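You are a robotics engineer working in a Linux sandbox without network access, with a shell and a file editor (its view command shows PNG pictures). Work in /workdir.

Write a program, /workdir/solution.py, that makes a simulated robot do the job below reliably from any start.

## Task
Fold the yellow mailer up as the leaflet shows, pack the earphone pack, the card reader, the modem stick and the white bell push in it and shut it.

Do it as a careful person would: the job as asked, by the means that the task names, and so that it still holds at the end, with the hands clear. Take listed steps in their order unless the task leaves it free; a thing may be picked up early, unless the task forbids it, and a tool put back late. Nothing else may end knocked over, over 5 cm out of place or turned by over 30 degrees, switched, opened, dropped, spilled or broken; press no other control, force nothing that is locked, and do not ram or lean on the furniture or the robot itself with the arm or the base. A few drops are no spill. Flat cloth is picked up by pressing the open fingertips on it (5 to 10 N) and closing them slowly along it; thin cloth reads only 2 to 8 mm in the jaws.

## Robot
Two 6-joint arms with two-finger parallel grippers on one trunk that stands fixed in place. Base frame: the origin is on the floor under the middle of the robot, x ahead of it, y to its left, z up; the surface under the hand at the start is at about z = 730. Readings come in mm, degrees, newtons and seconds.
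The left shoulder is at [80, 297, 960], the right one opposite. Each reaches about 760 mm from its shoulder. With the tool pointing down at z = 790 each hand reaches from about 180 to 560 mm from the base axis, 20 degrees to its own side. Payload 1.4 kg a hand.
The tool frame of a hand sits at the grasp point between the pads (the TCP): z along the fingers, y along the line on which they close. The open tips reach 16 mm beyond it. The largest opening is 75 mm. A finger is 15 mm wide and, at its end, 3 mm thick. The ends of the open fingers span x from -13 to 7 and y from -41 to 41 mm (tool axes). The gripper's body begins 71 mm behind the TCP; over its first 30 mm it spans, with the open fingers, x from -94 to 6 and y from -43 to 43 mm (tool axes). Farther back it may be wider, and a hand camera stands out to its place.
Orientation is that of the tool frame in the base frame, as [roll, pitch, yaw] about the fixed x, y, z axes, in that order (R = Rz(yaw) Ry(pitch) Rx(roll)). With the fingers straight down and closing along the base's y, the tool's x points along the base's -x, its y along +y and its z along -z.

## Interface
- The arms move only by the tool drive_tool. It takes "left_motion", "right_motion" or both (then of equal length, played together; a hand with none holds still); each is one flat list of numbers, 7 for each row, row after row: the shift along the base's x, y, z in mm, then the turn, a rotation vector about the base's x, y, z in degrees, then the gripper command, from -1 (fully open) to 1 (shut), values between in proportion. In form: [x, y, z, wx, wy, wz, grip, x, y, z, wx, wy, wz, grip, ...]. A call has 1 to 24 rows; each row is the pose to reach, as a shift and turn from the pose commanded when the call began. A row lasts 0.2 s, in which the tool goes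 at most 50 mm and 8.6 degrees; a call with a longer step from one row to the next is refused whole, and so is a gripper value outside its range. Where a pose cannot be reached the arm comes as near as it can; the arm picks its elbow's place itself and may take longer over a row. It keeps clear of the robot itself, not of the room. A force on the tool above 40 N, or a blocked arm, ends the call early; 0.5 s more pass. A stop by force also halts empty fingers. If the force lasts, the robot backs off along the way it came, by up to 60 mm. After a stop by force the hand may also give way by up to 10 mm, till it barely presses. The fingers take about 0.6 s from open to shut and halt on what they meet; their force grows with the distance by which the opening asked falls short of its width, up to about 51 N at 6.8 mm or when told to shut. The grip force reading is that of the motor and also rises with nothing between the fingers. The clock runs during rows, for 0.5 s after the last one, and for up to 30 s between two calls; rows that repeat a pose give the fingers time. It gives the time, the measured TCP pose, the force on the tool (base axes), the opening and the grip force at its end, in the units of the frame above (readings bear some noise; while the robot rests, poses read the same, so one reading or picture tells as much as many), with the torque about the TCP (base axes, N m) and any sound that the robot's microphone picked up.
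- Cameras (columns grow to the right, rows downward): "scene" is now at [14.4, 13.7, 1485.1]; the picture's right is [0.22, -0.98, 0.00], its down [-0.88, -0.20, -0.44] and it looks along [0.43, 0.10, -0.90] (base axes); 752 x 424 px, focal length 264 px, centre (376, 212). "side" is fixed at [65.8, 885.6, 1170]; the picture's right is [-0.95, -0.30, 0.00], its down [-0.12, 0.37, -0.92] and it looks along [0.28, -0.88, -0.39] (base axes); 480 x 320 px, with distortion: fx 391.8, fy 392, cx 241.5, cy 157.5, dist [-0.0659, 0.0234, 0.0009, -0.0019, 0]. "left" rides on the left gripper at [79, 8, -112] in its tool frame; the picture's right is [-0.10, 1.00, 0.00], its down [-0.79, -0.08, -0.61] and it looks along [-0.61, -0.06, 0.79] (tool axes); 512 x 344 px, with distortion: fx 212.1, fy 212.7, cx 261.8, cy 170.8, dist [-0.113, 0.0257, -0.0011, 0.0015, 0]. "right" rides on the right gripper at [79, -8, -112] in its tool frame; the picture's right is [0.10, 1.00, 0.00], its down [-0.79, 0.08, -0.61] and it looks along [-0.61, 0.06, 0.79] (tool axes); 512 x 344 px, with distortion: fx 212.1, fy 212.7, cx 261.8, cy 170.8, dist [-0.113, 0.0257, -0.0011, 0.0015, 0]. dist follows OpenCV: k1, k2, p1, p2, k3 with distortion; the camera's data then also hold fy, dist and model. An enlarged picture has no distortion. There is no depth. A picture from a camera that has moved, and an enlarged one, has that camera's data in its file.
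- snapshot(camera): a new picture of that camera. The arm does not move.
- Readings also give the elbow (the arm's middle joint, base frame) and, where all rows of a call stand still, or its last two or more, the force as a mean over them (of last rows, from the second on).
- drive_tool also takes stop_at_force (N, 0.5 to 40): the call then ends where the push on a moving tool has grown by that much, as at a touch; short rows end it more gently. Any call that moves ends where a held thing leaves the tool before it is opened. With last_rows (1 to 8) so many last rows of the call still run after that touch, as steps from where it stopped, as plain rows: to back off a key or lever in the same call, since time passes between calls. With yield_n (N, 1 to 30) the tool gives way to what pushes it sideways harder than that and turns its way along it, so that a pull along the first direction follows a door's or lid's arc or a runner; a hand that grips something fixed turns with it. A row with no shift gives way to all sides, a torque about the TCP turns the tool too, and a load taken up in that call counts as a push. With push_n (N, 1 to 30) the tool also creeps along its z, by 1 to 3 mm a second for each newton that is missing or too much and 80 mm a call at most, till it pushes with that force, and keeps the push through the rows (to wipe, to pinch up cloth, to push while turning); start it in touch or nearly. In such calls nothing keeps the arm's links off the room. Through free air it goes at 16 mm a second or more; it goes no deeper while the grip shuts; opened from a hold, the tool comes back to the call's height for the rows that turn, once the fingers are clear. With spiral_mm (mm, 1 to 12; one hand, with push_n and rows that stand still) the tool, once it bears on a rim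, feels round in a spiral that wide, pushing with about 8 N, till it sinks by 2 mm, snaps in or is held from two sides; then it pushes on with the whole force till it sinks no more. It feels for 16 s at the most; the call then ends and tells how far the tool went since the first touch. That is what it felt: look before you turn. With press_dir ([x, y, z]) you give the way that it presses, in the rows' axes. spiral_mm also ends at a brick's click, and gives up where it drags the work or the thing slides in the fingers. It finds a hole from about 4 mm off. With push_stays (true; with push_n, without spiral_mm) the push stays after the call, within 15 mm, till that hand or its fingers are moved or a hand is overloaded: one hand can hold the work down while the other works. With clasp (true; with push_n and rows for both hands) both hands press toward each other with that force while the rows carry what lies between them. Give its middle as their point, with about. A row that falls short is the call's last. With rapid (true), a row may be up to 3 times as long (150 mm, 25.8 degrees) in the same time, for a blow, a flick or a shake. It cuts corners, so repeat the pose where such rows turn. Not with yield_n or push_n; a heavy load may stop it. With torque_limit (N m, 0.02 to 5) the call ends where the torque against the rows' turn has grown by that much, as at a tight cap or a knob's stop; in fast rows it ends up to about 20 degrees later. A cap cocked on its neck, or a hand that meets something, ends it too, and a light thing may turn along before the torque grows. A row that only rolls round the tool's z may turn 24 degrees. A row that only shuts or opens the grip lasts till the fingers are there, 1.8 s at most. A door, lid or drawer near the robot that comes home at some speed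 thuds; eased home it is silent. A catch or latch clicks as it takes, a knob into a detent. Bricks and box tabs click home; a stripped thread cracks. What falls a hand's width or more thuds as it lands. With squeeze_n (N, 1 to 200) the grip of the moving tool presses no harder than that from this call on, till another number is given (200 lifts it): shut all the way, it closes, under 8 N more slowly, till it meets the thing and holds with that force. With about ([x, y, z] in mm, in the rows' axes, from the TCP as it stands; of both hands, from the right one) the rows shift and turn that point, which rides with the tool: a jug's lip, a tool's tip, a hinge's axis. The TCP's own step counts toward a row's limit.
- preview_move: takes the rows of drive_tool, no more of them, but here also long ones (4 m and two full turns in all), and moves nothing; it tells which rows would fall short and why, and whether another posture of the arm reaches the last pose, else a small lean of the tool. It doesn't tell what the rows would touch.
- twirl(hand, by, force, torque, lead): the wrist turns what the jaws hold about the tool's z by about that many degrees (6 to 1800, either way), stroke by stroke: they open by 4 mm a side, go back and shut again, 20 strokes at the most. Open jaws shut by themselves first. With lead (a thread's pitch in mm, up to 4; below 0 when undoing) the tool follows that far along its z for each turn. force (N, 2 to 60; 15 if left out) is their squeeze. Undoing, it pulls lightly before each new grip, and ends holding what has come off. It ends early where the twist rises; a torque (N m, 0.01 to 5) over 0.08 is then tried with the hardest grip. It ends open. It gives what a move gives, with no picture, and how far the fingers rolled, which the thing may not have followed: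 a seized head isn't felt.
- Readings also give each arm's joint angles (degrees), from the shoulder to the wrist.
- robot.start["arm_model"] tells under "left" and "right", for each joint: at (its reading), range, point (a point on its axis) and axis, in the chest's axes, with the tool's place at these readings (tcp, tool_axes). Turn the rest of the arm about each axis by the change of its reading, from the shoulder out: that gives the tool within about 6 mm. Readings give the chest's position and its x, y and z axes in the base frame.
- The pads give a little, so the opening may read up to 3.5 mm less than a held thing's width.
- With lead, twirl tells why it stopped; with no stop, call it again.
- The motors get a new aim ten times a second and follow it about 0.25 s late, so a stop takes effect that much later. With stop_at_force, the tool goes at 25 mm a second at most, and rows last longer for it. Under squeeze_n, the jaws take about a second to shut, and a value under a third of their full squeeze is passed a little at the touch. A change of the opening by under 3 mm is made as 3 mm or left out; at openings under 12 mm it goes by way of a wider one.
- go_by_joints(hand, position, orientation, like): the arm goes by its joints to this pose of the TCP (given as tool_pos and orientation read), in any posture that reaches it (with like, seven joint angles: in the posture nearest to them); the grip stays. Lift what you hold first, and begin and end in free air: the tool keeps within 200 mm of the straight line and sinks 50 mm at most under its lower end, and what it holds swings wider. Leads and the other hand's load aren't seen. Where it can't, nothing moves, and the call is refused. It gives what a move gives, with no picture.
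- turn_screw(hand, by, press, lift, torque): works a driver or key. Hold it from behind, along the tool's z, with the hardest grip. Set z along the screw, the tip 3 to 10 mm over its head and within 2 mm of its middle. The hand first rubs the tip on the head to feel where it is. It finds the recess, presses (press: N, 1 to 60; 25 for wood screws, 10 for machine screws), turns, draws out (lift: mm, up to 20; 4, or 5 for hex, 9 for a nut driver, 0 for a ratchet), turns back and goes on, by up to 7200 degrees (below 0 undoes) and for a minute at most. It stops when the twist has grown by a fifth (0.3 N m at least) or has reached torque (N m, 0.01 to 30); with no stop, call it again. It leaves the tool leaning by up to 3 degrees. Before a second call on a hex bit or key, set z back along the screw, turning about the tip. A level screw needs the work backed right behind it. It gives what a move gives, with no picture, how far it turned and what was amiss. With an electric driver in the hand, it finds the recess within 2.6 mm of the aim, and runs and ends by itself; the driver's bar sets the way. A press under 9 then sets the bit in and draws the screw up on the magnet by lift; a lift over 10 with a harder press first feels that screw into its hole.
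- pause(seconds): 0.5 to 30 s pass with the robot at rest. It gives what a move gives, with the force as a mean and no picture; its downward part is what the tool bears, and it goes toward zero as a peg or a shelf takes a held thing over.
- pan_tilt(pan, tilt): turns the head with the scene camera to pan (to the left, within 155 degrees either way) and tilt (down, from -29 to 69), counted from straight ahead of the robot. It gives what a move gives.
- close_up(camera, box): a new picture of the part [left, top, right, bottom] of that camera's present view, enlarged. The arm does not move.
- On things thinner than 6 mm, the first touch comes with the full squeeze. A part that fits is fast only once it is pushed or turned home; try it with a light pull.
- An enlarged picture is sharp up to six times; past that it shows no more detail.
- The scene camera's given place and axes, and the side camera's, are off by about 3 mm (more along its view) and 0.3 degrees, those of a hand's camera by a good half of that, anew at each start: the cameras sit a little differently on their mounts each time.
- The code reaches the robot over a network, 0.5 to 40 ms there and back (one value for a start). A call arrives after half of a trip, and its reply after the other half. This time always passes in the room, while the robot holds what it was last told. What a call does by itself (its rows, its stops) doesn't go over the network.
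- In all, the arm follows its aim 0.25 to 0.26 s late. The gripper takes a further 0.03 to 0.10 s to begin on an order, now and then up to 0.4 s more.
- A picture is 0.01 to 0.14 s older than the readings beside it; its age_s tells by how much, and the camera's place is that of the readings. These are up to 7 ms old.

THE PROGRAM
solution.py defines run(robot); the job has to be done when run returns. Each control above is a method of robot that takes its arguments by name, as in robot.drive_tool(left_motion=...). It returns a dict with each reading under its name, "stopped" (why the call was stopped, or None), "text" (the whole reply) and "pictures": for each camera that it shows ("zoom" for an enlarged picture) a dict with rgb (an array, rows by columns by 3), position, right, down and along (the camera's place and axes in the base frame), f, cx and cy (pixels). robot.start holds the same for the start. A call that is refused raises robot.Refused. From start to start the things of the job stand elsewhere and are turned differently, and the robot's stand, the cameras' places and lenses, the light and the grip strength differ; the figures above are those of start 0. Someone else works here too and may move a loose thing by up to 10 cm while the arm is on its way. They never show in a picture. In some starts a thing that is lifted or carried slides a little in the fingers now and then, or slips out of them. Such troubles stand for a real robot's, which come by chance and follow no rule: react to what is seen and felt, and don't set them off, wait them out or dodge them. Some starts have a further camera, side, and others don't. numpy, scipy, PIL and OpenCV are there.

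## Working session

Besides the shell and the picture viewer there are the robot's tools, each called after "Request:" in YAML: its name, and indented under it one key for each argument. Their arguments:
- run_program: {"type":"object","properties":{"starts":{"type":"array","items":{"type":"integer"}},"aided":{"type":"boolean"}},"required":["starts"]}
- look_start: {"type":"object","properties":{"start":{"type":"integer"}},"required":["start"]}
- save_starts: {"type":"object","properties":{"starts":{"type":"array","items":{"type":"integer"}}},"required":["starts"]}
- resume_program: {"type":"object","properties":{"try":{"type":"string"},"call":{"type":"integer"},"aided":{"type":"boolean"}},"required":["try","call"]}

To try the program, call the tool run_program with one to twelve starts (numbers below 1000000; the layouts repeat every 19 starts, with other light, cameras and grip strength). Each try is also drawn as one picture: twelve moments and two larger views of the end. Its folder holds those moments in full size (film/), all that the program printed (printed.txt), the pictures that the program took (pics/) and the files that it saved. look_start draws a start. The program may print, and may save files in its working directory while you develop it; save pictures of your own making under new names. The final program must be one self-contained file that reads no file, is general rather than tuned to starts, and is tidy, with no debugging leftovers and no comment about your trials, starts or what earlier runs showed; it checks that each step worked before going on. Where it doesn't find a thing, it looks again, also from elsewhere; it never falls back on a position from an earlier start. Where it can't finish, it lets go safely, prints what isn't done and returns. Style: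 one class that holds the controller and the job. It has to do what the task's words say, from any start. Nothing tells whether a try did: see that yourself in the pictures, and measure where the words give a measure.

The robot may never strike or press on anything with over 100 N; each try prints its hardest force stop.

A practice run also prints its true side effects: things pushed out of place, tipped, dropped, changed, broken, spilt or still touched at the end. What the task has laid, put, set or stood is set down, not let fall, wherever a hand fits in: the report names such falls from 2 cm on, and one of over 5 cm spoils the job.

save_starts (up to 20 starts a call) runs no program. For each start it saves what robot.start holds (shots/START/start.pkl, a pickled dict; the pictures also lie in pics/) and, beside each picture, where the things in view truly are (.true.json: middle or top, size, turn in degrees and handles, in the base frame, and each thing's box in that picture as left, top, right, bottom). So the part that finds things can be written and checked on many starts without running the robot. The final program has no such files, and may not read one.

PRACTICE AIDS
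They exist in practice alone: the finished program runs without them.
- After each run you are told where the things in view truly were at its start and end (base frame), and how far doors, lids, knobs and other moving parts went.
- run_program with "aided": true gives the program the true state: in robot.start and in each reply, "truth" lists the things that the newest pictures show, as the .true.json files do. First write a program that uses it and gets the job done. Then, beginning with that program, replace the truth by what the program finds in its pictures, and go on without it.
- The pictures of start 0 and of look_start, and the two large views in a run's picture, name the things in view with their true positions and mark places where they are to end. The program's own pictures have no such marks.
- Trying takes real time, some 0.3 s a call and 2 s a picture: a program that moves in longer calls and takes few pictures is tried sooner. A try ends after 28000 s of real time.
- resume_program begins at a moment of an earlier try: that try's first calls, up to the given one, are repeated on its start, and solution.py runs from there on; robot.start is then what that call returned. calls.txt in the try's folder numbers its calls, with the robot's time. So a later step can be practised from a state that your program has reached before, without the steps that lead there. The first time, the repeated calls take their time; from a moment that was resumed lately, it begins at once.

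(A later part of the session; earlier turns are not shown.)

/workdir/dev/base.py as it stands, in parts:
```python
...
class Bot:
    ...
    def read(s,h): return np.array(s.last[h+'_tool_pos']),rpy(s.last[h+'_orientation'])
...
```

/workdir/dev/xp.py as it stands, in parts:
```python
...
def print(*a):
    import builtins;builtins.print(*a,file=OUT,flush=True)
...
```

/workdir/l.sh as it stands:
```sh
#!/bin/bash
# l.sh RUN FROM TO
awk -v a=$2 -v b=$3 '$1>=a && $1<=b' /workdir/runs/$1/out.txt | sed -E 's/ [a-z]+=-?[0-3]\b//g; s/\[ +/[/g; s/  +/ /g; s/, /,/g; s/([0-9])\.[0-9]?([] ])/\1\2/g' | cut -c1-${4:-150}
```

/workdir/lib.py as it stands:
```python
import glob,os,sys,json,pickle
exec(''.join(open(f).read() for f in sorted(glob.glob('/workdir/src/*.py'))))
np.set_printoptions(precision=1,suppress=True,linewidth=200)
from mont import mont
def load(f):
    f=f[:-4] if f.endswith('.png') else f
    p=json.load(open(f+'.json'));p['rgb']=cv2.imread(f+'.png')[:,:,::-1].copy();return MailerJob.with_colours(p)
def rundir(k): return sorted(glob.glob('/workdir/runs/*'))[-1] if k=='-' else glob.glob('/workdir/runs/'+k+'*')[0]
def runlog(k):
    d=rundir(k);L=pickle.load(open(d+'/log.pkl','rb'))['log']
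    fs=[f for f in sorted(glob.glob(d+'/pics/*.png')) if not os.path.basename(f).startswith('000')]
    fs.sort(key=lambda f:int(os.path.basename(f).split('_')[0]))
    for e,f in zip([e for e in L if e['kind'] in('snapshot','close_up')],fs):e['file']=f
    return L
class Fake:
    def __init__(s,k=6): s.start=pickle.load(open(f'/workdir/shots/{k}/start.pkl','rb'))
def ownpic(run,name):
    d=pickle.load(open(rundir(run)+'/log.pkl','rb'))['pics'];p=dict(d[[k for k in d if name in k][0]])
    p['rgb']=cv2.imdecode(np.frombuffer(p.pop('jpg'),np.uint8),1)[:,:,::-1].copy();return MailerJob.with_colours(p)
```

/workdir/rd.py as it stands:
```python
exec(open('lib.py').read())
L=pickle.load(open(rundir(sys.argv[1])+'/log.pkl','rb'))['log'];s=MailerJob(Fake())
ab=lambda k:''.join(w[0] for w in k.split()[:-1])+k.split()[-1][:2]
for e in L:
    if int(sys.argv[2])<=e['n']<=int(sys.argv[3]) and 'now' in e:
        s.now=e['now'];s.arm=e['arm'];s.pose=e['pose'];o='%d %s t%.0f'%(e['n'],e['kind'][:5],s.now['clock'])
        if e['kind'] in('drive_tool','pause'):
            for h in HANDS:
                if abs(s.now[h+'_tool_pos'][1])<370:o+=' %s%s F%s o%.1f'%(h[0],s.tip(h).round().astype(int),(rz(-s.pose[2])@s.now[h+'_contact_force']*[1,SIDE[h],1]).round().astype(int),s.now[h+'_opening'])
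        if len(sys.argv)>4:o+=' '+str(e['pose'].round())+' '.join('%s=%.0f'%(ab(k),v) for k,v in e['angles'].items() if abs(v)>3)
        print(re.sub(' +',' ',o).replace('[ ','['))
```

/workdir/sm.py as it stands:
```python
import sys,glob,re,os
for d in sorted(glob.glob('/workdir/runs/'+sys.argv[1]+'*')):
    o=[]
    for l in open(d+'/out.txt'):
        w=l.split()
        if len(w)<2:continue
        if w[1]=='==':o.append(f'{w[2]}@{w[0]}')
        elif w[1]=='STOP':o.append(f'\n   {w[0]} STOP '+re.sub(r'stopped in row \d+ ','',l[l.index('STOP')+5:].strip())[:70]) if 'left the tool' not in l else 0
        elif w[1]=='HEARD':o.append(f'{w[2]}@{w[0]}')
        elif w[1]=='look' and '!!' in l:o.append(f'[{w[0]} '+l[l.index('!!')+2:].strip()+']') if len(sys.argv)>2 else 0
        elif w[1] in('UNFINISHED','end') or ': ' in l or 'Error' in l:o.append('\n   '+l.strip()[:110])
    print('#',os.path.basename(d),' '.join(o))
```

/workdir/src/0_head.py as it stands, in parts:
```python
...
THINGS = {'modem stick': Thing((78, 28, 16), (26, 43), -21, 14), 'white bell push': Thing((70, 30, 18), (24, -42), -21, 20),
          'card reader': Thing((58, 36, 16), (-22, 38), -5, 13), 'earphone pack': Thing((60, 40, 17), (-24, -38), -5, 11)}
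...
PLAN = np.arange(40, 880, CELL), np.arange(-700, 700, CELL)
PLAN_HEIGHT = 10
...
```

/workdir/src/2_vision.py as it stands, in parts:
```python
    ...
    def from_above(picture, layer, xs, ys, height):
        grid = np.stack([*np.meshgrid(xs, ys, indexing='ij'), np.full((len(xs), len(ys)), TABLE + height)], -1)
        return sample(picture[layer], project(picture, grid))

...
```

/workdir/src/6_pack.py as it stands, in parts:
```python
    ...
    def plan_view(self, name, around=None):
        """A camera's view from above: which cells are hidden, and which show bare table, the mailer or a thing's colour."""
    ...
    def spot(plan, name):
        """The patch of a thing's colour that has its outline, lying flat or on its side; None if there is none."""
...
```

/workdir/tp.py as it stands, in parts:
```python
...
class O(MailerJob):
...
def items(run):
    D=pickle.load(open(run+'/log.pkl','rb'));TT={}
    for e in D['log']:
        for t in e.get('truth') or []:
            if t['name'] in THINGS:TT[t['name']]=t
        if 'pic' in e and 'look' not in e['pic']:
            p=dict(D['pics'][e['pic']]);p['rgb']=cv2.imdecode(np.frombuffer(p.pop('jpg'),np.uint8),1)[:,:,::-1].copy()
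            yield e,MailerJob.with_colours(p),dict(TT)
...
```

Request:
run_program:
  starts: [19,20,26,30,31,32,33,34]
  aided: true

```text
start 19: the program ran to its end; ended at 725 s after 487 calls; force stops 0; side effects: none; picture: runs/068_start19/film.png
truly, at the start (base frame, mm): yellow mailer middle [350.0, 102.0, 731.0], turned -114.0 degrees; earphone pack middle [523.0, -226.0, 738.0], turned -79.0 degrees; yellow mailer inside top [354.0, 100.0, 733.0], turned -114.0 degrees; card reader middle [410.0, -378.0, 738.0], turned -115.0 degrees; modem stick middle [354.0, 401.0, 738.0], turned -94.0 degrees; white bell push middle [247.0, 320.0, 739.0], turned 32.0 degrees; yellow mailer front wall middle [266.0, 139.0, 731.0], turned to 0.0 degrees (shut 90.0, open 0.0); yellow mailer left front ear middle [317.0, 251.0, 731.0], turned to -0.0 degrees (shut 90.0, open 0.0); yellow mailer left outer wall middle [403.0, 220.0, 731.0], turned to 0.0 degrees (shut 90.0, open 0.0); yellow mailer right front ear middle [217.0, 27.0, 731.0], turned to -0.0 degrees (shut 90.0, open 0.0); yellow mailer left wall top middle [418.0, 252.0, 731.0], turned to 0.0 degrees (shut 90.0, open 0.0); yellow mailer back wall middle [435.0, 64.0, 731.0], turned to -0.0 degrees (shut 90.0, open 0.0); yellow mailer right outer wall middle [297.0, -17.0, 731.0], turned to 0.0 degrees (shut 90.0, open 0.0); yellow mailer left inner wall middle [432.0, 283.0, 731.0], turned to 0.0 degrees (shut 90.0, open 0.0); yellow mailer left back ear middle [484.0, 176.0, 731.0], turned to 0.0 degrees (shut 90.0, open 0.0); yellow mailer right wall top middle [283.0, -49.0, 731.0], turned to 0.0 degrees (shut 90.0, open 0.0)
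truly, at the end (base frame, mm): yellow mailer middle [420.0, 5.0, 731.0], turned -90.0 degrees; earphone pack middle [412.0, -35.0, 741.0], turned -90.0 degrees; yellow mailer inside top [424.0, 5.0, 733.0], turned -90.0 degrees; card reader middle [413.0, 43.0, 741.0], turned -90.0 degrees; modem stick middle [458.0, 47.0, 741.0], turned 95.0 degrees; white bell push middle [462.0, -46.0, 742.0], turned -94.0 degrees; yellow mailer left wall top middle [420.0, 100.0, 795.0], turned to 89.1 degrees (shut 90.0, open 0.0); yellow mailer left front ear middle [385.0, 100.0, 762.0], turned to 89.5 degrees (shut 90.0, open 0.0); yellow mailer left outer wall middle [420.0, 104.0, 763.0], turned to 89.6 degrees (shut 90.0, open 0.0); yellow mailer left inner wall middle [420.0, 96.0, 764.0], turned to 90.2 degrees (shut 90.0, open 0.0); yellow mailer right wall top middle [420.0, -90.0, 795.0], turned to 89.4 degrees (shut 90.0, open 0.0); yellow mailer right front ear middle [386.0, -90.0, 762.0], turned to 89.5 degrees (shut 90.0, open 0.0); yellow mailer left lid wing middle [420.0, 90.0, 769.0], turned to 95.5 degrees (shut 90.0, open 0.0); yellow mailer right outer wall middle [420.0, -94.0, 763.0], turned to 89.6 degrees (shut 90.0, open 0.0); yellow mailer left back ear middle [453.0, 100.0, 761.0], turned to 89.6 degrees (shut 90.0, open 0.0); yellow mailer right inner wall middle [420.0, -86.0, 764.0], turned to 89.9 degrees (shut 90.0, open 0.0)
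truly, parts that move: yellow mailer front wall turns from 90 (shut) to 0 (open) degrees: 0 at the start, 0 to 138 on the way, 89.2 at the end; yellow mailer left front ear turns from 90 (shut) to 0 (open) degrees: -0 at the start, -6.7 to 161 on the way, 89.5 at the end; yellow mailer left outer wall turns from 90 (shut) to 0 (open) degrees: 0 at the start, 0 to 90.9 on the way, 89.6 at the end; yellow mailer right front ear turns from 90 (shut) to 0 (open) degrees: -0 at the start, -6.7 to 162.5 on the way, 89.5 at the end; yellow mailer left wall top turns from 90 (shut) to 0 (open) degrees: 0 at the start, -0.3 to 90.6 on the way, 89.1 at the end; yellow mailer back wall turns from 90 (shut) to 0 (open) degrees: -0 at the start, -0 to 91.2 on the way, 91.2 at the end; yellow mailer right outer wall turns from 90 (shut) to 0 (open) degrees: 0 at the start, -0.3 to 90.5 on the way, 89.6 at the end; yellow mailer left inner wall turns from 90 (shut) to 0 (open) degrees: 0 at the start, 0 to 109.5 on the way, 90.2 at the end

start 20: the program ran to its end; ended at 86 s after 98 calls; force stops 0; side effects: none; picture: runs/068_start20/film.png
truly, at the start (base frame, mm): yellow mailer middle [362.0, -62.0, 731.0], turned -83.0 degrees; earphone pack middle [345.0, -421.0, 738.0], turned -170.0 degrees; yellow mailer inside top [366.0, -62.0, 733.0], turned -83.0 degrees; card reader middle [473.0, -358.0, 738.0], turned 61.0 degrees; modem stick middle [595.0, 179.0, 738.0], turned 110.0 degrees; white bell push middle [476.0, 193.0, 739.0], turned -128.0 degrees; yellow mailer left front ear middle [256.0, 48.0, 731.0], turned to -0.0 degrees (shut 90.0, open 0.0); yellow mailer left outer wall middle [347.0, 67.0, 731.0], turned to 0.0 degrees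 (shut 90.0, open 0.0); yellow mailer left wall top middle [342.0, 101.0, 731.0], turned to 0.0 degrees (shut 90.0, open 0.0); yellow mailer right front ear middle [285.0, -195.0, 731.0], turned to -0.0 degrees (shut 90.0, open 0.0); yellow mailer right wall top middle [381.0, -226.0, 731.0], turned to 0.0 degrees (shut 90.0, open 0.0); yellow mailer right outer wall middle [377.0, -191.0, 731.0], turned to 0.0 degrees (shut 90.0, open 0.0); yellow mailer right inner wall middle [385.0, -260.0, 731.0], turned to 0.0 degrees (shut 90.0, open 0.0); yellow mailer left inner wall middle [338.0, 135.0, 731.0], turned to 0.0 degrees (shut 90.0, open 0.0); yellow mailer front wall middle [270.0, -73.0, 731.0], turned to 0.0 degrees (shut 90.0, open 0.0); yellow mailer left back ear middle [439.0, 70.0, 731.0], turned to 0.0 degrees (shut 90.0, open 0.0)
truly, at the end (base frame, mm): yellow mailer middle [362.0, -62.0, 731.0], turned -83.0 degrees; earphone pack middle [345.0, -421.0, 738.0], turned -170.0 degrees; yellow mailer inside top [366.0, -62.0, 733.0], turned -83.0 degrees; card reader middle [473.0, -358.0, 738.0], turned 61.0 degrees; modem stick middle [595.0, 179.0, 738.0], turned 110.0 degrees; white bell push middle [476.0, 193.0, 739.0], turned -128.0 degrees; yellow mailer right inner wall middle [385.0, -260.0, 731.0], turned to 0.0 degrees (shut 90.0, open 0.0); yellow mailer right wall top middle [381.0, -226.0, 731.0], turned to 0.0 degrees (shut 90.0, open 0.0); yellow mailer right front ear middle [285.0, -195.0, 731.0], turned to -0.0 degrees (shut 90.0, open 0.0); yellow mailer right outer wall middle [377.0, -191.0, 731.0], turned to 0.0 degrees (shut 90.0, open 0.0); yellow mailer left inner wall middle [338.0, 135.0, 731.0], turned to 0.0 degrees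 (shut 90.0, open 0.0); yellow mailer right back ear middle [467.0, -173.0, 731.0], turned to 0.0 degrees (shut 90.0, open 0.0); yellow mailer left wall top middle [342.0, 101.0, 731.0], turned to 0.0 degrees (shut 90.0, open 0.0); yellow mailer front wall middle [270.0, -73.0, 731.0], turned to 0.0 degrees (shut 90.0, open 0.0); yellow mailer left outer wall middle [347.0, 67.0, 731.0], turned to 0.0 degrees (shut 90.0, open 0.0); yellow mailer left front ear middle [256.0, 48.0, 731.0], turned to -0.0 degrees (shut 90.0, open 0.0)
truly, parts that move: yellow mailer left front ear turns from 90 (shut) to 0 (open) degrees: -0 at the start, -0 to -0 on the way, -0 at the end; yellow mailer left outer wall turns from 90 (shut) to 0 (open) degrees: 0 at the start, 0 to 0 on the way, 0 at the end; yellow mailer left wall top turns from 90 (shut) to 0 (open) degrees: 0 at the start, 0 to 0 on the way, 0 at the end; yellow mailer right front ear turns from 90 (shut) to 0 (open) degrees: -0 at the start, -0 to -0 on the way, -0 at the end; yellow mailer right wall top turns from 90 (shut) to 0 (open) degrees: 0 at the start, 0 to 0 on the way, 0 at the end; yellow mailer right outer wall turns from 90 (shut) to 0 (open) degrees: 0 at the start, 0 to 0 on the way, 0 at the end; yellow mailer right inner wall turns from 90 (shut) to 0 (open) degrees: 0 at the start, 0 to 0 on the way, 0 at the end; yellow mailer left inner wall turns from 90 (shut) to 0 (open) degrees: 0 at the start, 0 to 0 on the way, 0 at the end

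start 26: the program ran to its end; ended at 532 s after 368 calls; force stops 0; side effects: none; picture: runs/068_start26/film.png
truly, at the start (base frame, mm): yellow mailer middle [236.0, -48.0, 731.0], turned -115.0 degrees; earphone pack middle [321.0, -312.0, 738.0], turned -74.0 degrees; yellow mailer inside top [240.0, -50.0, 733.0], turned -115.0 degrees; card reader middle [200.0, -342.0, 738.0], turned -95.0 degrees; modem stick middle [410.0, 236.0, 738.0], turned 118.0 degrees; white bell push middle [465.0, 358.0, 739.0], turned 92.0 degrees; yellow mailer left wall top middle [305.0, 102.0, 731.0], turned to 0.0 degrees (shut 90.0, open 0.0); yellow mailer left inner wall middle [319.0, 133.0, 731.0], turned to 0.0 degrees (shut 90.0, open 0.0); yellow mailer left outer wall middle [290.0, 70.0, 731.0], turned to 0.0 degrees (shut 90.0, open 0.0); yellow mailer left back ear middle [371.0, 25.0, 731.0], turned to 0.0 degrees (shut 90.0, open 0.0); yellow mailer left front ear middle [204.0, 101.0, 731.0], turned to -0.0 degrees (shut 90.0, open 0.0); yellow mailer right lid wing middle [359.0, -225.0, 731.0], turned to 0.0 degrees (shut 90.0, open 0.0); yellow mailer right back ear middle [269.0, -197.0, 731.0], turned to 0.0 degrees (shut 90.0, open 0.0); yellow mailer lid middle [404.0, -125.0, 731.0], turned to -0.0 degrees (shut 90.0, open 0.0); yellow mailer left lid wing middle [451.0, -25.0, 731.0], turned to 0.0 degrees (shut 90.0, open 0.0); yellow mailer back wall middle [321.0, -87.0, 731.0], turned to -0.0 degrees (shut 90.0, open 0.0)
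truly, at the end (base frame, mm): yellow mailer middle [390.0, -5.0, 732.0], turned -90.0 degrees; earphone pack middle [401.0, -384.0, 738.0], turned 90.0 degrees; yellow mailer inside top [394.0, -5.0, 733.0], turned -90.0 degrees; card reader middle [200.0, -342.0, 738.0], turned -95.0 degrees; modem stick middle [306.0, 361.0, 738.0], turned 90.0 degrees; white bell push middle [465.0, 358.0, 739.0], turned 92.0 degrees; yellow mailer right inner wall middle [391.0, -204.0, 732.0], turned to 0.2 degrees (shut 90.0, open 0.0); yellow mailer left inner wall middle [390.0, 194.0, 732.0], turned to -0.1 degrees (shut 90.0, open 0.0); yellow mailer right wall top middle [391.0, -170.0, 732.0], turned to -0.2 degrees (shut 90.0, open 0.0); yellow mailer left wall top middle [390.0, 160.0, 732.0], turned to 0.1 degrees (shut 90.0, open 0.0); yellow mailer right front ear middle [311.0, -128.0, 756.0], turned to 0.1 degrees (shut 90.0, open 0.0); yellow mailer left front ear middle [311.0, 117.0, 756.0], turned to -0.1 degrees (shut 90.0, open 0.0); yellow mailer right outer wall middle [391.0, -135.0, 732.0], turned to 0.0 degrees (shut 90.0, open 0.0); yellow mailer left outer wall middle [390.0, 125.0, 732.0], turned to 0.1 degrees (shut 90.0, open 0.0); yellow mailer right back ear middle [481.0, -127.0, 742.0], turned to -0.5 degrees (shut 90.0, open 0.0); yellow mailer left back ear middle [480.0, 118.0, 743.0], turned to 1.0 degrees (shut 90.0, open 0.0)
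truly, parts that move: yellow mailer left wall top turns from 90 (shut) to 0 (open) degrees: 0 at the start, 0 to 0.1 on the way, 0.1 at the end; yellow mailer left inner wall turns from 90 (shut) to 0 (open) degrees: 0 at the start, -0.1 to 0 on the way, -0.1 at the end; yellow mailer left outer wall turns from 90 (shut) to 0 (open) degrees: 0 at the start, -0.1 to 2.2 on the way, 0.1 at the end; yellow mailer left back ear turns from 90 (shut) to 0 (open) degrees: 0 at the start, 0 to 1.5 on the way, 1 at the end; yellow mailer left front ear turns from 90 (shut) to 0 (open) degrees: -0 at the start, -0.1 to -0 on the way, -0.1 at the end; yellow mailer right lid wing turns from 90 (shut) to 0 (open) degrees: 0 at the start, 0 to 0.3 on the way, 0.3 at the end; yellow mailer right back ear turns from 90 (shut) to 0 (open) degrees: 0 at the start, -0.5 to 0.6 on the way, -0.5 at the end; yellow mailer lid turns from 90 (shut) to 0 (open) degrees: -0 at the start, -2 to 7.7 on the way, -1.2 at the end

start 30: the program ran to its end; ended at 87 s after 100 calls; force stops 0; side effects: none; picture: runs/068_start30/film.png
truly, at the start (base frame, mm): yellow mailer middle [320.0, 154.0, 731.0], turned -102.0 degrees; earphone pack middle [459.0, -227.0, 738.0], turned 88.0 degrees; yellow mailer inside top [324.0, 153.0, 733.0], turned -102.0 degrees; card reader middle [497.0, -76.0, 738.0], turned -167.0 degrees; modem stick middle [529.0, 350.0, 738.0], turned 179.0 degrees; white bell push middle [459.0, 457.0, 739.0], turned -100.0 degrees; yellow mailer right inner wall middle [279.0, -41.0, 731.0], turned to 0.0 degrees (shut 90.0, open 0.0); yellow mailer right wall top middle [286.0, -8.0, 731.0], turned to 0.0 degrees (shut 90.0, open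 0.0); yellow mailer right outer wall middle [293.0, 27.0, 731.0], turned to 0.0 degrees (shut 90.0, open 0.0); yellow mailer right front ear middle [205.0, 53.0, 731.0], turned to -0.0 degrees (shut 90.0, open 0.0); yellow mailer right back ear middle [384.0, 15.0, 731.0], turned to 0.0 degrees (shut 90.0, open 0.0); yellow mailer right lid wing middle [478.0, 7.0, 731.0], turned to 0.0 degrees (shut 90.0, open 0.0); yellow mailer front wall middle [230.0, 173.0, 731.0], turned to 0.0 degrees (shut 90.0, open 0.0); yellow mailer back wall middle [411.0, 134.0, 731.0], turned to -0.0 degrees (shut 90.0, open 0.0); yellow mailer left front ear middle [256.0, 293.0, 731.0], turned to -0.0 degrees (shut 90.0, open 0.0); yellow mailer left inner wall middle [362.0, 348.0, 731.0], turned to 0.0 degrees (shut 90.0, open 0.0)
truly, at the end (base frame, mm): yellow mailer middle [320.0, 154.0, 731.0], turned -102.0 degrees; earphone pack middle [484.0, -153.0, 738.0], turned 88.0 degrees; yellow mailer inside top [324.0, 153.0, 733.0], turned -102.0 degrees; card reader middle [497.0, -76.0, 738.0], turned -167.0 degrees; modem stick middle [529.0, 350.0, 738.0], turned 179.0 degrees; white bell push middle [459.0, 457.0, 739.0], turned -100.0 degrees; yellow mailer left inner wall middle [362.0, 348.0, 731.0], turned to 0.0 degrees (shut 90.0, open 0.0); yellow mailer left wall top middle [355.0, 315.0, 731.0], turned to 0.0 degrees (shut 90.0, open 0.0); yellow mailer left front ear middle [256.0, 293.0, 731.0], turned to -0.0 degrees (shut 90.0, open 0.0); yellow mailer left outer wall middle [347.0, 281.0, 731.0], turned to 0.0 degrees (shut 90.0, open 0.0); yellow mailer left back ear middle [435.0, 254.0, 731.0], turned to 0.0 degrees (shut 90.0, open 0.0); yellow mailer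 front wall middle [230.0, 173.0, 731.0], turned to 0.0 degrees (shut 90.0, open 0.0); yellow mailer left lid wing middle [525.0, 223.0, 731.0], turned to 0.0 degrees (shut 90.0, open 0.0); yellow mailer back wall middle [411.0, 134.0, 731.0], turned to -0.0 degrees (shut 90.0, open 0.0); yellow mailer lid middle [501.0, 115.0, 731.0], turned to -0.0 degrees (shut 90.0, open 0.0); yellow mailer right inner wall middle [279.0, -41.0, 731.0], turned to 0.0 degrees (shut 90.0, open 0.0)
truly, parts that move: yellow mailer right inner wall turns from 90 (shut) to 0 (open) degrees: 0 at the start, 0 to 0 on the way, 0 at the end; yellow mailer right wall top turns from 90 (shut) to 0 (open) degrees: 0 at the start, 0 to 0 on the way, 0 at the end; yellow mailer right outer wall turns from 90 (shut) to 0 (open) degrees: 0 at the start, 0 to 0 on the way, 0 at the end; yellow mailer right front ear turns from 90 (shut) to 0 (open) degrees: -0 at the start, -0 to -0 on the way, -0 at the end; yellow mailer right back ear turns from 90 (shut) to 0 (open) degrees: 0 at the start, 0 to 0 on the way, 0 at the end; yellow mailer right lid wing turns from 90 (shut) to 0 (open) degrees: 0 at the start, 0 to 0 on the way, 0 at the end; yellow mailer front wall turns from 90 (shut) to 0 (open) degrees: 0 at the start, 0 to 0 on the way, 0 at the end; yellow mailer back wall turns from 90 (shut) to 0 (open) degrees: -0 at the start, -0 to -0 on the way, -0 at the end

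start 31: the program ran to its end; ended at 223 s after 157 calls; force stops 0; side effects: none; picture: runs/068_start31/film.png
truly, at the start (base frame, mm): yellow mailer middle [413.0, 63.0, 731.0], turned -72.0 degrees; earphone pack middle [655.0, -254.0, 738.0], turned -98.0 degrees; yellow mailer inside top [416.0, 64.0, 733.0], turned -72.0 degrees; card reader middle [517.0, -279.0, 738.0], turned -123.0 degrees; modem stick middle [415.0, 426.0, 738.0], turned -120.0 degrees; white bell push middle [542.0, 350.0, 739.0], turned 95.0 degrees; yellow mailer right front ear middle [364.0, -82.0, 731.0], turned to -0.0 degrees (shut 90.0, open 0.0); yellow mailer front wall middle [325.0, 34.0, 731.0], turned to 0.0 degrees (shut 90.0, open 0.0); yellow mailer right outer wall middle [453.0, -61.0, 731.0], turned to 0.0 degrees (shut 90.0, open 0.0); yellow mailer right wall top middle [464.0, -94.0, 731.0], turned to 0.0 degrees (shut 90.0, open 0.0); yellow mailer right inner wall middle [475.0, -127.0, 731.0], turned to 0.0 degrees (shut 90.0, open 0.0); yellow mailer left front ear middle [287.0, 150.0, 731.0], turned to -0.0 degrees (shut 90.0, open 0.0); yellow mailer left wall top middle [361.0, 219.0, 731.0], turned to 0.0 degrees (shut 90.0, open 0.0); yellow mailer left inner wall middle [351.0, 252.0, 731.0], turned to 0.0 degrees (shut 90.0, open 0.0); yellow mailer left outer wall middle [372.0, 186.0, 731.0], turned to 0.0 degrees (shut 90.0, open 0.0); yellow mailer right back ear middle [538.0, -25.0, 731.0], turned to 0.0 degrees (shut 90.0, open 0.0)
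truly, at the end (base frame, mm): yellow mailer middle [376.0, 3.0, 732.0], turned -90.0 degrees; earphone pack middle [655.0, -254.0, 738.0], turned -98.0 degrees; yellow mailer inside top [380.0, 3.0, 733.0], turned -90.0 degrees; card reader middle [556.0, -360.0, 738.0], turned -90.0 degrees; modem stick middle [415.0, 426.0, 738.0], turned -120.0 degrees; white bell push middle [542.0, 350.0, 739.0], turned 95.0 degrees; yellow mailer left inner wall middle [376.0, 202.0, 732.0], turned to 0.1 degrees (shut 90.0, open 0.0); yellow mailer right inner wall middle [376.0, -196.0, 732.0], turned to 0.2 degrees (shut 90.0, open 0.0); yellow mailer left wall top middle [376.0, 168.0, 732.0], turned to 0.0 degrees (shut 90.0, open 0.0); yellow mailer right wall top middle [376.0, -162.0, 732.0], turned to -0.2 degrees (shut 90.0, open 0.0); yellow mailer left front ear middle [297.0, 125.0, 756.0], turned to -0.1 degrees (shut 90.0, open 0.0); yellow mailer right front ear middle [297.0, -120.0, 756.0], turned to -0.0 degrees (shut 90.0, open 0.0); yellow mailer left outer wall middle [376.0, 133.0, 732.0], turned to 0.0 degrees (shut 90.0, open 0.0); yellow mailer right outer wall middle [376.0, -127.0, 732.0], turned to 0.0 degrees (shut 90.0, open 0.0); yellow mailer left back ear middle [467.0, 125.0, 740.0], turned to -0.2 degrees (shut 90.0, open 0.0); yellow mailer right back ear middle [467.0, -120.0, 740.0], turned to 0.5 degrees (shut 90.0, open 0.0)
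truly, parts that move: yellow mailer right front ear turns from 90 (shut) to 0 (open) degrees: -0 at the start, -0 to 0.1 on the way, -0 at the end; yellow mailer front wall turns from 90 (shut) to 0 (open) degrees: 0 at the start, 0 to 90 on the way, 53.4 at the end; yellow mailer right outer wall turns from 90 (shut) to 0 (open) degrees: 0 at the start, 0 to 2.2 on the way, 0 at the end; yellow mailer right wall top turns from 90 (shut) to 0 (open) degrees: 0 at the start, -0.2 to 3.1 on the way, -0.2 at the end; yellow mailer right inner wall turns from 90 (shut) to 0 (open) degrees: 0 at the start, 0 to 1.5 on the way, 0.2 at the end; yellow mailer left front ear turns from 90 (shut) to 0 (open) degrees: -0 at the start, -0.1 to -0 on the way, -0.1 at the end; yellow mailer left wall top turns from 90 (shut) to 0 (open) degrees: 0 at the start, 0 to 0.1 on the way, 0 at the end; yellow mailer left inner wall turns from 90 (shut) to 0 (open) degrees: 0 at the start, 0 to 0.1 on the way, 0.1 at the end

start 32: the program ran to its end; ended at 871 s after 562 calls; force stops 0; side effects: none; picture: runs/068_start32/film.png
truly, at the start (base frame, mm): yellow mailer middle [453.0, -25.0, 731.0], turned -63.0 degrees; earphone pack middle [639.0, -378.0, 738.0], turned -67.0 degrees; yellow mailer inside top [457.0, -23.0, 733.0], turned -63.0 degrees; card reader middle [541.0, -305.0, 738.0], turned 97.0 degrees; modem stick middle [498.0, 336.0, 738.0], turned 15.0 degrees; white bell push middle [698.0, 233.0, 739.0], turned 11.0 degrees; yellow mailer left inner wall middle [364.0, 153.0, 731.0], turned to 0.0 degrees (shut 90.0, open 0.0); yellow mailer left wall top middle [379.0, 123.0, 731.0], turned to 0.0 degrees (shut 90.0, open 0.0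); yellow mailer right front ear middle [426.0, -175.0, 731.0], turned to -0.0 degrees (shut 90.0, open 0.0)
truly, at the end (base frame, mm): yellow mailer middle [411.0, 1.0, 731.0], turned -89.0 degrees; earphone pack middle [403.0, -41.0, 741.0], turned -86.0 degrees; yellow mailer inside top [415.0, 2.0, 733.0], turned -89.0 degrees; card reader middle [404.0, 36.0, 741.0], turned 91.0 degrees; modem stick middle [450.0, 46.0, 741.0], turned -89.0 degrees; white bell push middle [451.0, -40.0, 742.0], turned -81.0 degrees; yellow mailer right wall top middle [413.0, -94.0, 794.0], turned to 91.6 degrees (shut 90.0, open 0.0); yellow mailer right front ear middle [379.0, -94.0, 762.0], turned to 89.5 degrees (shut 90.0, open 0.0); yellow mailer left wall top middle [409.0, 97.0, 795.0], turned to 82.9 degrees (shut 90.0, open 0.0); yellow mailer left front ear middle [375.0, 96.0, 762.0], turned to 89.5 degrees (shut 90.0, open 0.0); yellow mailer right outer wall middle [413.0, -97.0, 763.0], turned to 89.6 degrees (shut 90.0, open 0.0); yellow mailer left outer wall middle [409.0, 100.0, 763.0], turned to 89.6 degrees (shut 90.0, open 0.0); yellow mailer right inner wall middle [413.0, -90.0, 763.0], turned to 87.7 degrees (shut 90.0, open 0.0); yellow mailer right lid wing middle [413.0, -84.0, 769.0], turned to 94.1 degrees (shut 90.0, open 0.0); yellow mailer left inner wall middle [409.0, 93.0, 764.0], turned to 96.4 degrees (shut 90.0, open 0.0); yellow mailer left lid wing middle [410.0, 87.0, 769.0], turned to 93.7 degrees (shut 90.0, open 0.0)
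truly, parts that move: yellow mailer left inner wall turns from 90 (shut) to 0 (open) degrees: 0 at the start, 0 to 120.8 on the way, 96.4 at the end; yellow mailer left wall top turns from 90 (shut) to 0 (open) degrees: 0 at the start, -0.2 to 84.3 on the way, 82.9 at the end; yellow mailer right front ear turns from 90 (shut) to 0 (open) degrees: -0 at the start, -5.3 to 162.8 on the way, 89.5 at the end; yellow mailer right inner wall turns from 90 (shut) to 0 (open) degrees: 0 at the start, 0 to 110.4 on the way, 87.7 at the end; yellow mailer right wall top turns from 90 (shut) to 0 (open) degrees: 0 at the start, -0.2 to 93.7 on the way, 91.6 at the end; yellow mailer left outer wall turns from 90 (shut) to 0 (open) degrees: 0 at the start, -0.3 to 92.5 on the way, 89.6 at the end; yellow mailer right outer wall turns from 90 (shut) to 0 (open) degrees: 0 at the start, 0 to 91.3 on the way, 89.6 at the end; yellow mailer left back ear turns from 90 (shut) to 0 (open) degrees: 0 at the start, -1.3 to 150.7 on the way, 89.6 at the end

start 33: the program ran to its end; ended at 1036 s after 691 calls; force stops 0; side effects: none; picture: runs/068_start33/film.png
truly, at the start (base frame, mm): yellow mailer middle [384.0, -153.0, 731.0], turned -124.0 degrees; earphone pack middle [453.0, -464.0, 738.0], turned -166.0 degrees; yellow mailer inside top [388.0, -155.0, 733.0], turned -124.0 degrees; card reader middle [362.0, -412.0, 738.0], turned -163.0 degrees; modem stick middle [512.0, 214.0, 738.0], turned 164.0 degrees; white bell push middle [391.0, 333.0, 739.0], turned -91.0 degrees; yellow mailer right wall top middle [291.0, -289.0, 731.0], turned to 0.0 degrees (shut 90.0, open 0.0); yellow mailer right outer wall middle [311.0, -260.0,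 731.0], turned to 0.0 degrees (shut 90.0, open 0.0); yellow mailer right inner wall middle [272.0, -317.0, 731.0], turned to 0.0 degrees (shut 90.0, open 0.0); yellow mailer right back ear middle [391.0, -306.0, 731.0], turned to 0.0 degrees (shut 90.0, open 0.0); yellow mailer right front ear middle [240.0, -202.0, 731.0], turned to -0.0 degrees (shut 90.0, open 0.0); yellow mailer back wall middle [461.0, -205.0, 731.0], turned to -0.0 degrees (shut 90.0, open 0.0); yellow mailer right lid wing middle [475.0, -349.0, 731.0], turned to 0.0 degrees (shut 90.0, open 0.0); yellow mailer front wall middle [308.0, -100.0, 731.0], turned to 0.0 degrees (shut 90.0, open 0.0); yellow mailer lid middle [537.0, -257.0, 731.0], turned to -0.0 degrees (shut 90.0, open 0.0); yellow mailer left outer wall middle [458.0, -45.0, 731.0], turned to 0.0 degrees (shut 90.0, open 0.0)
truly, at the end (base frame, mm): yellow mailer middle [413.0, 5.0, 731.0], turned -90.0 degrees; earphone pack middle [408.0, -40.0, 741.0], turned -90.0 degrees; yellow mailer inside top [417.0, 5.0, 733.0], turned -90.0 degrees; card reader middle [408.0, 42.0, 741.0], turned 90.0 degrees; modem stick middle [452.0, 54.0, 741.0], turned 93.0 degrees; white bell push middle [453.0, -35.0, 742.0], turned -87.0 degrees; yellow mailer left wall top middle [413.0, 100.0, 795.0], turned to 88.2 degrees (shut 90.0, open 0.0); yellow mailer left front ear middle [378.0, 100.0, 762.0], turned to 89.5 degrees (shut 90.0, open 0.0); yellow mailer left outer wall middle [413.0, 103.0, 763.0], turned to 89.6 degrees (shut 90.0, open 0.0); yellow mailer right wall top middle [414.0, -90.0, 795.0], turned to 88.6 degrees (shut 90.0, open 0.0); yellow mailer left inner wall middle [413.0, 96.0, 764.0], turned to 91.1 degrees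 (shut 90.0, open 0.0); yellow mailer left lid wing middle [413.0, 90.0, 769.0], turned to 94.2 degrees (shut 90.0, open 0.0); yellow mailer right outer wall middle [414.0, -94.0, 763.0], turned to 89.6 degrees (shut 90.0, open 0.0); yellow mailer left back ear middle [446.0, 100.0, 761.0], turned to 89.6 degrees (shut 90.0, open 0.0); yellow mailer right inner wall middle [414.0, -86.0, 764.0], turned to 90.7 degrees (shut 90.0, open 0.0); yellow mailer right lid wing middle [414.0, -80.0, 769.0], turned to 94.9 degrees (shut 90.0, open 0.0)
truly, parts that move: yellow mailer right wall top turns from 90 (shut) to 0 (open) degrees: 0 at the start, -0.2 to 90.6 on the way, 88.6 at the end; yellow mailer right outer wall turns from 90 (shut) to 0 (open) degrees: 0 at the start, 0 to 90.5 on the way, 89.6 at the end; yellow mailer right inner wall turns from 90 (shut) to 0 (open) degrees: 0 at the start, 0 to 110.7 on the way, 90.7 at the end; yellow mailer right back ear turns from 90 (shut) to 0 (open) degrees: 0 at the start, -3.9 to 157.7 on the way, 89.5 at the end; yellow mailer right front ear turns from 90 (shut) to 0 (open) degrees: -0 at the start, -6 to 160.3 on the way, 89.5 at the end; yellow mailer back wall turns from 90 (shut) to 0 (open) degrees: -0 at the start, -0 to 91.2 on the way, 91.2 at the end; yellow mailer right lid wing turns from 90 (shut) to 0 (open) degrees: 0 at the start, -1.1 to 161.2 on the way, 94.9 at the end; yellow mailer front wall turns from 90 (shut) to 0 (open) degrees: 0 at the start, 0 to 137.7 on the way, 89.2 at the end

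start 34: the program ran to its end; ended at 75 s after 90 calls; force stops 0; side effects: none; picture: runs/068_start34/film.png
truly, at the start (base frame, mm): yellow mailer middle [385.0, -77.0, 731.0], turned -83.0 degrees; earphone pack middle [651.0, -327.0, 738.0], turned 88.0 degrees; yellow mailer inside top [389.0, -77.0, 733.0], turned -83.0 degrees; card reader middle [579.0, -275.0, 738.0], turned 69.0 degrees; modem stick middle [676.0, 110.0, 738.0], turned 34.0 degrees; white bell push middle [494.0, 168.0, 739.0], turned 43.0 degrees; yellow mailer right inner wall middle [408.0, -275.0, 731.0], turned to 0.0 degrees (shut 90.0, open 0.0); yellow mailer right front ear middle [308.0, -209.0, 731.0], turned to -0.0 degrees (shut 90.0, open 0.0); yellow mailer right wall top middle [404.0, -241.0, 731.0], turned to 0.0 degrees (shut 90.0, open 0.0); yellow mailer right outer wall middle [400.0, -206.0, 731.0], turned to 0.0 degrees (shut 90.0, open 0.0); yellow mailer left inner wall middle [362.0, 121.0, 731.0], turned to 0.0 degrees (shut 90.0, open 0.0); yellow mailer left wall top middle [366.0, 86.0, 731.0], turned to 0.0 degrees (shut 90.0, open 0.0)
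truly, at the end (base frame, mm): yellow mailer middle [385.0, -77.0, 731.0], turned -83.0 degrees; earphone pack middle [651.0, -327.0, 738.0], turned 88.0 degrees; yellow mailer inside top [389.0, -77.0, 733.0], turned -83.0 degrees; card reader middle [579.0, -275.0, 738.0], turned 69.0 degrees; modem stick middle [676.0, 110.0, 738.0], turned 34.0 degrees; white bell push middle [494.0, 168.0, 739.0], turned 43.0 degrees; yellow mailer right inner wall middle [408.0, -275.0, 731.0], turned to 0.0 degrees (shut 90.0, open 0.0); yellow mailer right front ear middle [308.0, -209.0, 731.0], turned to -0.0 degrees (shut 90.0, open 0.0); yellow mailer right wall top middle [404.0, -241.0, 731.0], turned to 0.0 degrees (shut 90.0, open 0.0); yellow mailer right outer wall middle [400.0, -206.0, 731.0], turned to 0.0 degrees (shut 90.0, open 0.0); yellow mailer left inner wall middle [362.0, 121.0, 731.0], turned to 0.0 degrees (shut 90.0, open 0.0); yellow mailer right back ear middle [490.0, -188.0, 731.0], turned to 0.0 degrees (shut 90.0, open 0.0); yellow mailer front wall middle [293.0, -88.0, 731.0], turned to 0.0 degrees (shut 90.0, open 0.0); yellow mailer left wall top middle [366.0, 86.0, 731.0], turned to 0.0 degrees (shut 90.0, open 0.0); yellow mailer left outer wall middle [370.0, 52.0, 731.0], turned to 0.0 degrees (shut 90.0, open 0.0); yellow mailer left front ear middle [280.0, 34.0, 731.0], turned to -0.0 degrees (shut 90.0, open 0.0)
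truly, parts that move: yellow mailer right inner wall turns from 90 (shut) to 0 (open) degrees: 0 at the start, 0 to 0 on the way, 0 at the end; yellow mailer right front ear turns from 90 (shut) to 0 (open) degrees: -0 at the start, -0 to -0 on the way, -0 at the end; yellow mailer right wall top turns from 90 (shut) to 0 (open) degrees: 0 at the start, 0 to 0 on the way, 0 at the end; yellow mailer right outer wall turns from 90 (shut) to 0 (open) degrees: 0 at the start, 0 to 0 on the way, 0 at the end; yellow mailer left inner wall turns from 90 (shut) to 0 (open) degrees: 0 at the start, 0 to 0 on the way, 0 at the end; yellow mailer left wall top turns from 90 (shut) to 0 (open) degrees: 0 at the start, 0 to 0 on the way, 0 at the end; yellow mailer right back ear turns from 90 (shut) to 0 (open) degrees: 0 at the start, 0 to 0 on the way, 0 at the end; yellow mailer front wall turns from 90 (shut) to 0 (open) degrees: 0 at the start, 0 to 0 on the way, 0 at the end
```

```bash
cd /workdir; python3 sm.py 068 | uniq -f1 | cut -c1-190
```

```text
# 068_start19 s0@31 s1@58 slid@71 started@109 s2@147 s3@215 first@253 click,@272 second@280 click,@282 s4@297 s5@405 wings@451 flap@471 s6@487 
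   487 end t=725 real=1610
# 068_start20 s0@31 
   45 setting the white bell push aside: the white bell push is not under the hand 
   98 UNFINISHED setting the white bell push aside did not work 
   98 end t=85 real=108
# 068_start26 s0@31 s1@108 
   127 STOP None ["row 12 (row 12: the arm can't take that pose from this posture; 
   127 laying out the blank: a pose was out of reach 
   140 STOP None ["row 9 (row 9: the arm can't take that pose from this posture; s 
   140 laying out the blank: a pose was out of reach 
   153 STOP None ["row 8 (row 8: the arm can't take that pose from this posture; s 
   153 laying out the blank: a pose was out of reach 
   166 STOP None ["row 9 (row 9: the arm can't take that pose from this posture; s 
   166 laying out the blank: a pose was out of reach 
   179 STOP None ['row 12 (row 12: the arm is stretched; short by 2.0 mm and 1.0 d 
   179 laying out the blank: a pose was out of reach 
   187 starting the walls: laying out the blank did not work 
   198 STOP None ['row 11 (row 11: the arm is stretched; short by 2.0 mm and 0.0 d 
   198 laying out the blank: a pose was out of reach 
   211 STOP None ['row 7 (row 7: the arm is stretched; short by 4.0 mm and 0.0 deg 
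   211 laying out the blank: a pose was out of reach 
   224 STOP None ['row 8 (row 8: the arm is stretched; short by 1.0 mm and 0.0 deg 
   224 laying out the blank: a pose was out of reach 
   237 STOP None ['row 12 (row 12: the arm is stretched; short by 1.0 mm and 0.0 d 
   237 laying out the blank: a pose was out of reach 
   250 STOP None ['row 7 (row 7: the arm is stretched; short by 0.0 mm and 0.0 deg 
   250 laying out the blank: a pose was out of reach slid@258 
   273 starting the walls: the fingers closed beside the card slid@280 started@317 
   368 UNFINISHED creasing the back wall did not work 
   368 end t=532 real=934
# 068_start30 s0@31 
   67 setting the earphone pack aside: the earphone pack is not under the hand 
   100 UNFINISHED setting the earphone pack aside did not work 
   100 end t=86 real=114
# 068_start31 s0@31 s1@65 slid@65 started@105 
   157 UNFINISHED creasing the back wall did not work 
   157 end t=223 real=421
# 068_start32 s0@31 s1@39 slid@39 started@77 s2@112 s3@180 
   199 rolling the side walls: the left side wall is not between the jaws first@245 click,@269 second@273 first@324 click,@334 second@340 s4@351 s5@455 wings@525 flap@546 s6@562 
   562 end t=871 real=2107
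# 068_start33 s0@31 s1@88 
   92 STOP None ['row 8 (row 8: the arm is stretched; short by 2.0 mm and 0.0 deg 
   92 laying out the blank: a pose was out of reach 
   105 STOP None ['row 9 (row 9: the arm is stretched; short by 2.0 mm and 0.0 deg 
   105 laying out the blank: a pose was out of reach 
   118 STOP None ['row 11 (row 11: the arm is stretched; short by 0.0 mm and 0.0 d 
   118 laying out the blank: a pose was out of reach slid@136 
   148 starting the walls: the edge slipped off the finger slid@155 
   167 starting the walls: the edge slipped off the finger slid@174 started@213 s2@250 s3@318 
   337 rolling the side walls: the left side wall is not between the jaws first@381 click,@400 second@408 click,@416 s4@429 s5@539 wings@634 flap@675 s6@691 
   691 end t=1036 real=2437
# 068_start34 s0@31 
   44 setting the white bell push aside: the white bell push is not under the hand 
   90 UNFINISHED setting the white bell push aside did not work 
   90 end t=74 real=95
```

```bash
cd /workdir && for r in 20 30 34; do ./l.sh 068_start$r 31 70 | head -12; done; cat > pp.py <<'E'
exec(open('/workdir/tp.py').read().split("if __name__")[0])
# pp.py RUN:CALL:x:y ... -> plan view crops with masks
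ims=[]
for a in sys.argv[1:]:
    run,n,x,y=a.split(':');s=O(Fake())
    for e,p,TT in items(rundir(run)):
        if e['n']==int(n):
            s.now=e['now'];s.pic=p;plan=s.plan_view(e['camera']);print(a,e['camera'],{k[0]:np.round(g[:4],2).tolist() for k in THINGS if (g:=s.spot(plan,k))})
            v=np.nan_to_num(s.from_above(p,'smooth',*PLAN,PLAN_HEIGHT)).astype(np.uint8)[...,::-1];m=np.zeros_like(v)
            for k,c in(('bare',(90,90,90)),('mailer',(0,130,130)),('earphone pack',(255,200,0)),('card reader',(0,0,255)),('modem stick',(255,0,255)),('white bell push',(255,255,255)),('hidden',(120,0,0))):m[plan[k]]=c
            i,j=int((int(x)-40)/2),int((int(y)+700)/2);w=(slice(max(i-55,0),i+55),slice(max(j-55,0),j+55))
            ims.append(np.hstack([cv2.resize(p['rgb'][...,::-1],(480,300))]+[cv2.resize(z[w][::-1,::-1],(300,300),interpolation=0) for z in(v,m)]))
cv2.imwrite('/workdir/v/a.png',np.vstack(ims))
E
python3 -W ignore pp.py 068_start20:45:476:193 068_start30:67:484:-153 068_start34:44:494:168
```

```text
31 == s0 t=27 M[362,-62,731],7,t0 
45 seen w 0.80(472,192,54)e(-4,-1,2) None [-126 0 12] 60.0
45 setting the white bell push aside: the white bell push is not under the hand
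52 look [-2 0 0] M[362,-62,731],7,t0 
60 seen w 0.80(472,192,54)e(-4,-1,2) None [-126 0 12] 60.0
60 setting the white bell push aside: the white bell push is not under the hand
67 look [-2 0 0] M[362,-62,731],7,t0 
31 == s0 t=27 M[320,154,731],-12,t0 
47 seen e 0.71(454,-226,90)e(-5,1,2) 0.54(456,-218,84)e(-3,9,-4) [-90 0 12] 70.0
51 gripped r [215 331 3] F [5 -1 0] o39 M[320,154,731],-12,t0 
55 put r [327 372 3] F [3 0 4] o1 M[320,154,731],-12,t0 
60 look [-4 -1 0] M[320,154,731],-12,t0 !!fr=6/0
67 seen e 0.65(480,-152,87)e(-4,1,-1) None [-87 0 12] 70.0
67 setting the earphone pack aside: the earphone pack is not under the hand
31 == s0 t=27 M[385,-77,731],7,t0 
44 seen w 0.83(492,170,42)e(-2,2,-1) None [42 0 27] 60.0
44 setting the white bell push aside: the white bell push is not under the hand
50 look [0 2 0] M[385,-77,731],7,t0 
57 seen w 0.83(492,170,42)e(-2,2,-1) None [42 0 27] 60.0
57 setting the white bell push aside: the white bell push is not under the hand
63 look [0 2 0] M[385,-77,731],7,t0 
70 seen w 0.83(492,170,42)e(-2,2,-1) None [42 0 27] 60.0
70 setting the white bell push aside: the white bell push is not under the hand
068_start20:45:476:193 left {}
068_start30:67:484:-153 right {'c': [0.65, 494.0, -76.0, 18.0]}
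068_start34:44:494:168 left {}
```

View /workdir/v/a.png

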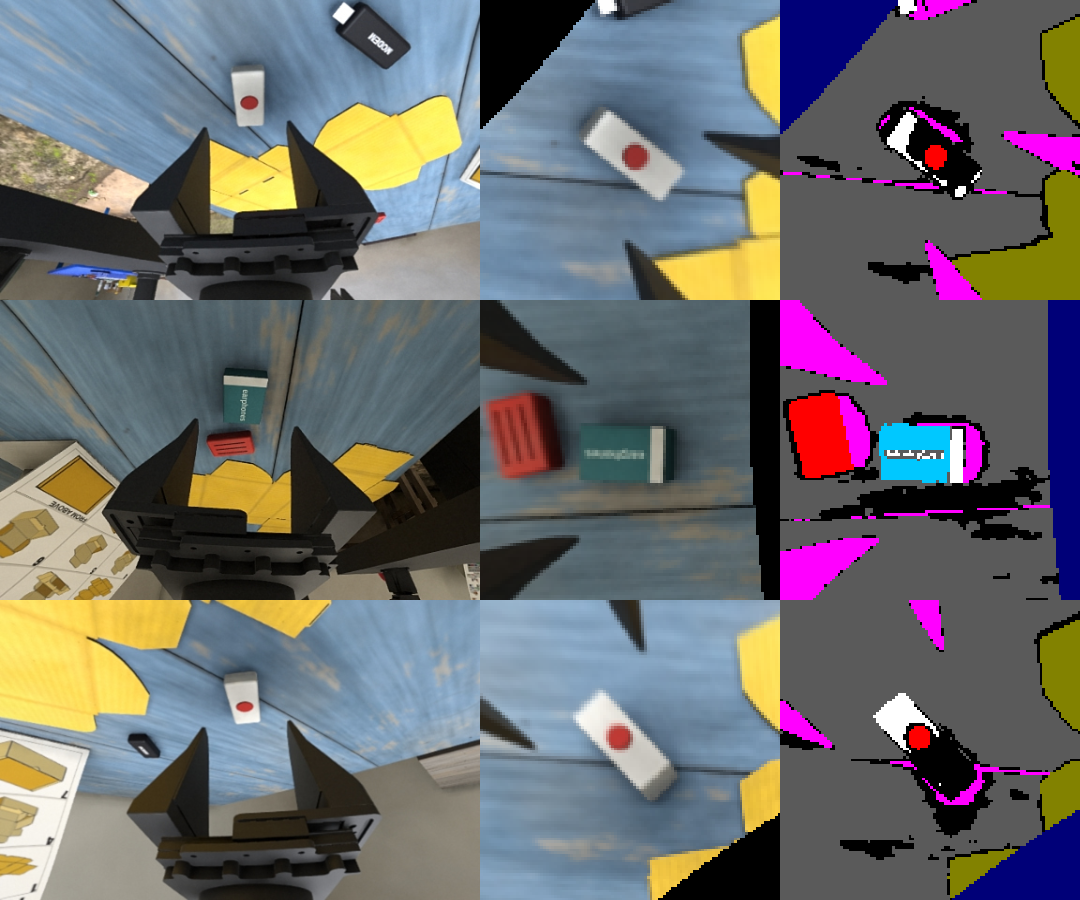

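```bash
cd /workdir && python3 rd.py 068_start30 46 58; grep -n "" runs/068_start30/calls.txt | sed -n '50,58p'
```

```text
46 drive t33 r[217 357 72] F[2 0 3] o70.3
47 snaps t33
48 drive t34 r[215 342 33] F[0 2 3] o70.3
49 drive t34 r[215 338 33] F[1 0 1] o70.3
50 drive t36 r[215 332 4] F[-1 2 2] o70.3
51 drive t38 r[215 332 3] F[5 -1 0] o39.1
52 drive t39 r[216 353 98] F[-1 0 -5] o18.2
53 drive t41 r[334 394 110] F[-12 3 0] o0.8
54 drive t42 r[331 377 29] F[0 0 3] o0.8
55 drive t44 r[328 373 3] F[3 0 4] o0.8
56 drive t45 r[319 375 4] F[7 -1 0] o10.6
57 drive t47 r[331 395 102] F[-12 1 -2] o10.6
58 drive t48 r[155 464 135] F[5 -2 0] o74.9
50:50 35.6 s drive_tool
51:51 37.8 s drive_tool
52:52 39.1 s drive_tool
53:53 41.1 s drive_tool
54:54 42.4 s drive_tool
55:55 43.7 s drive_tool
56:56 45.2 s drive_tool
57:57 46.6 s drive_tool
58:58 47.7 s drive_tool
```

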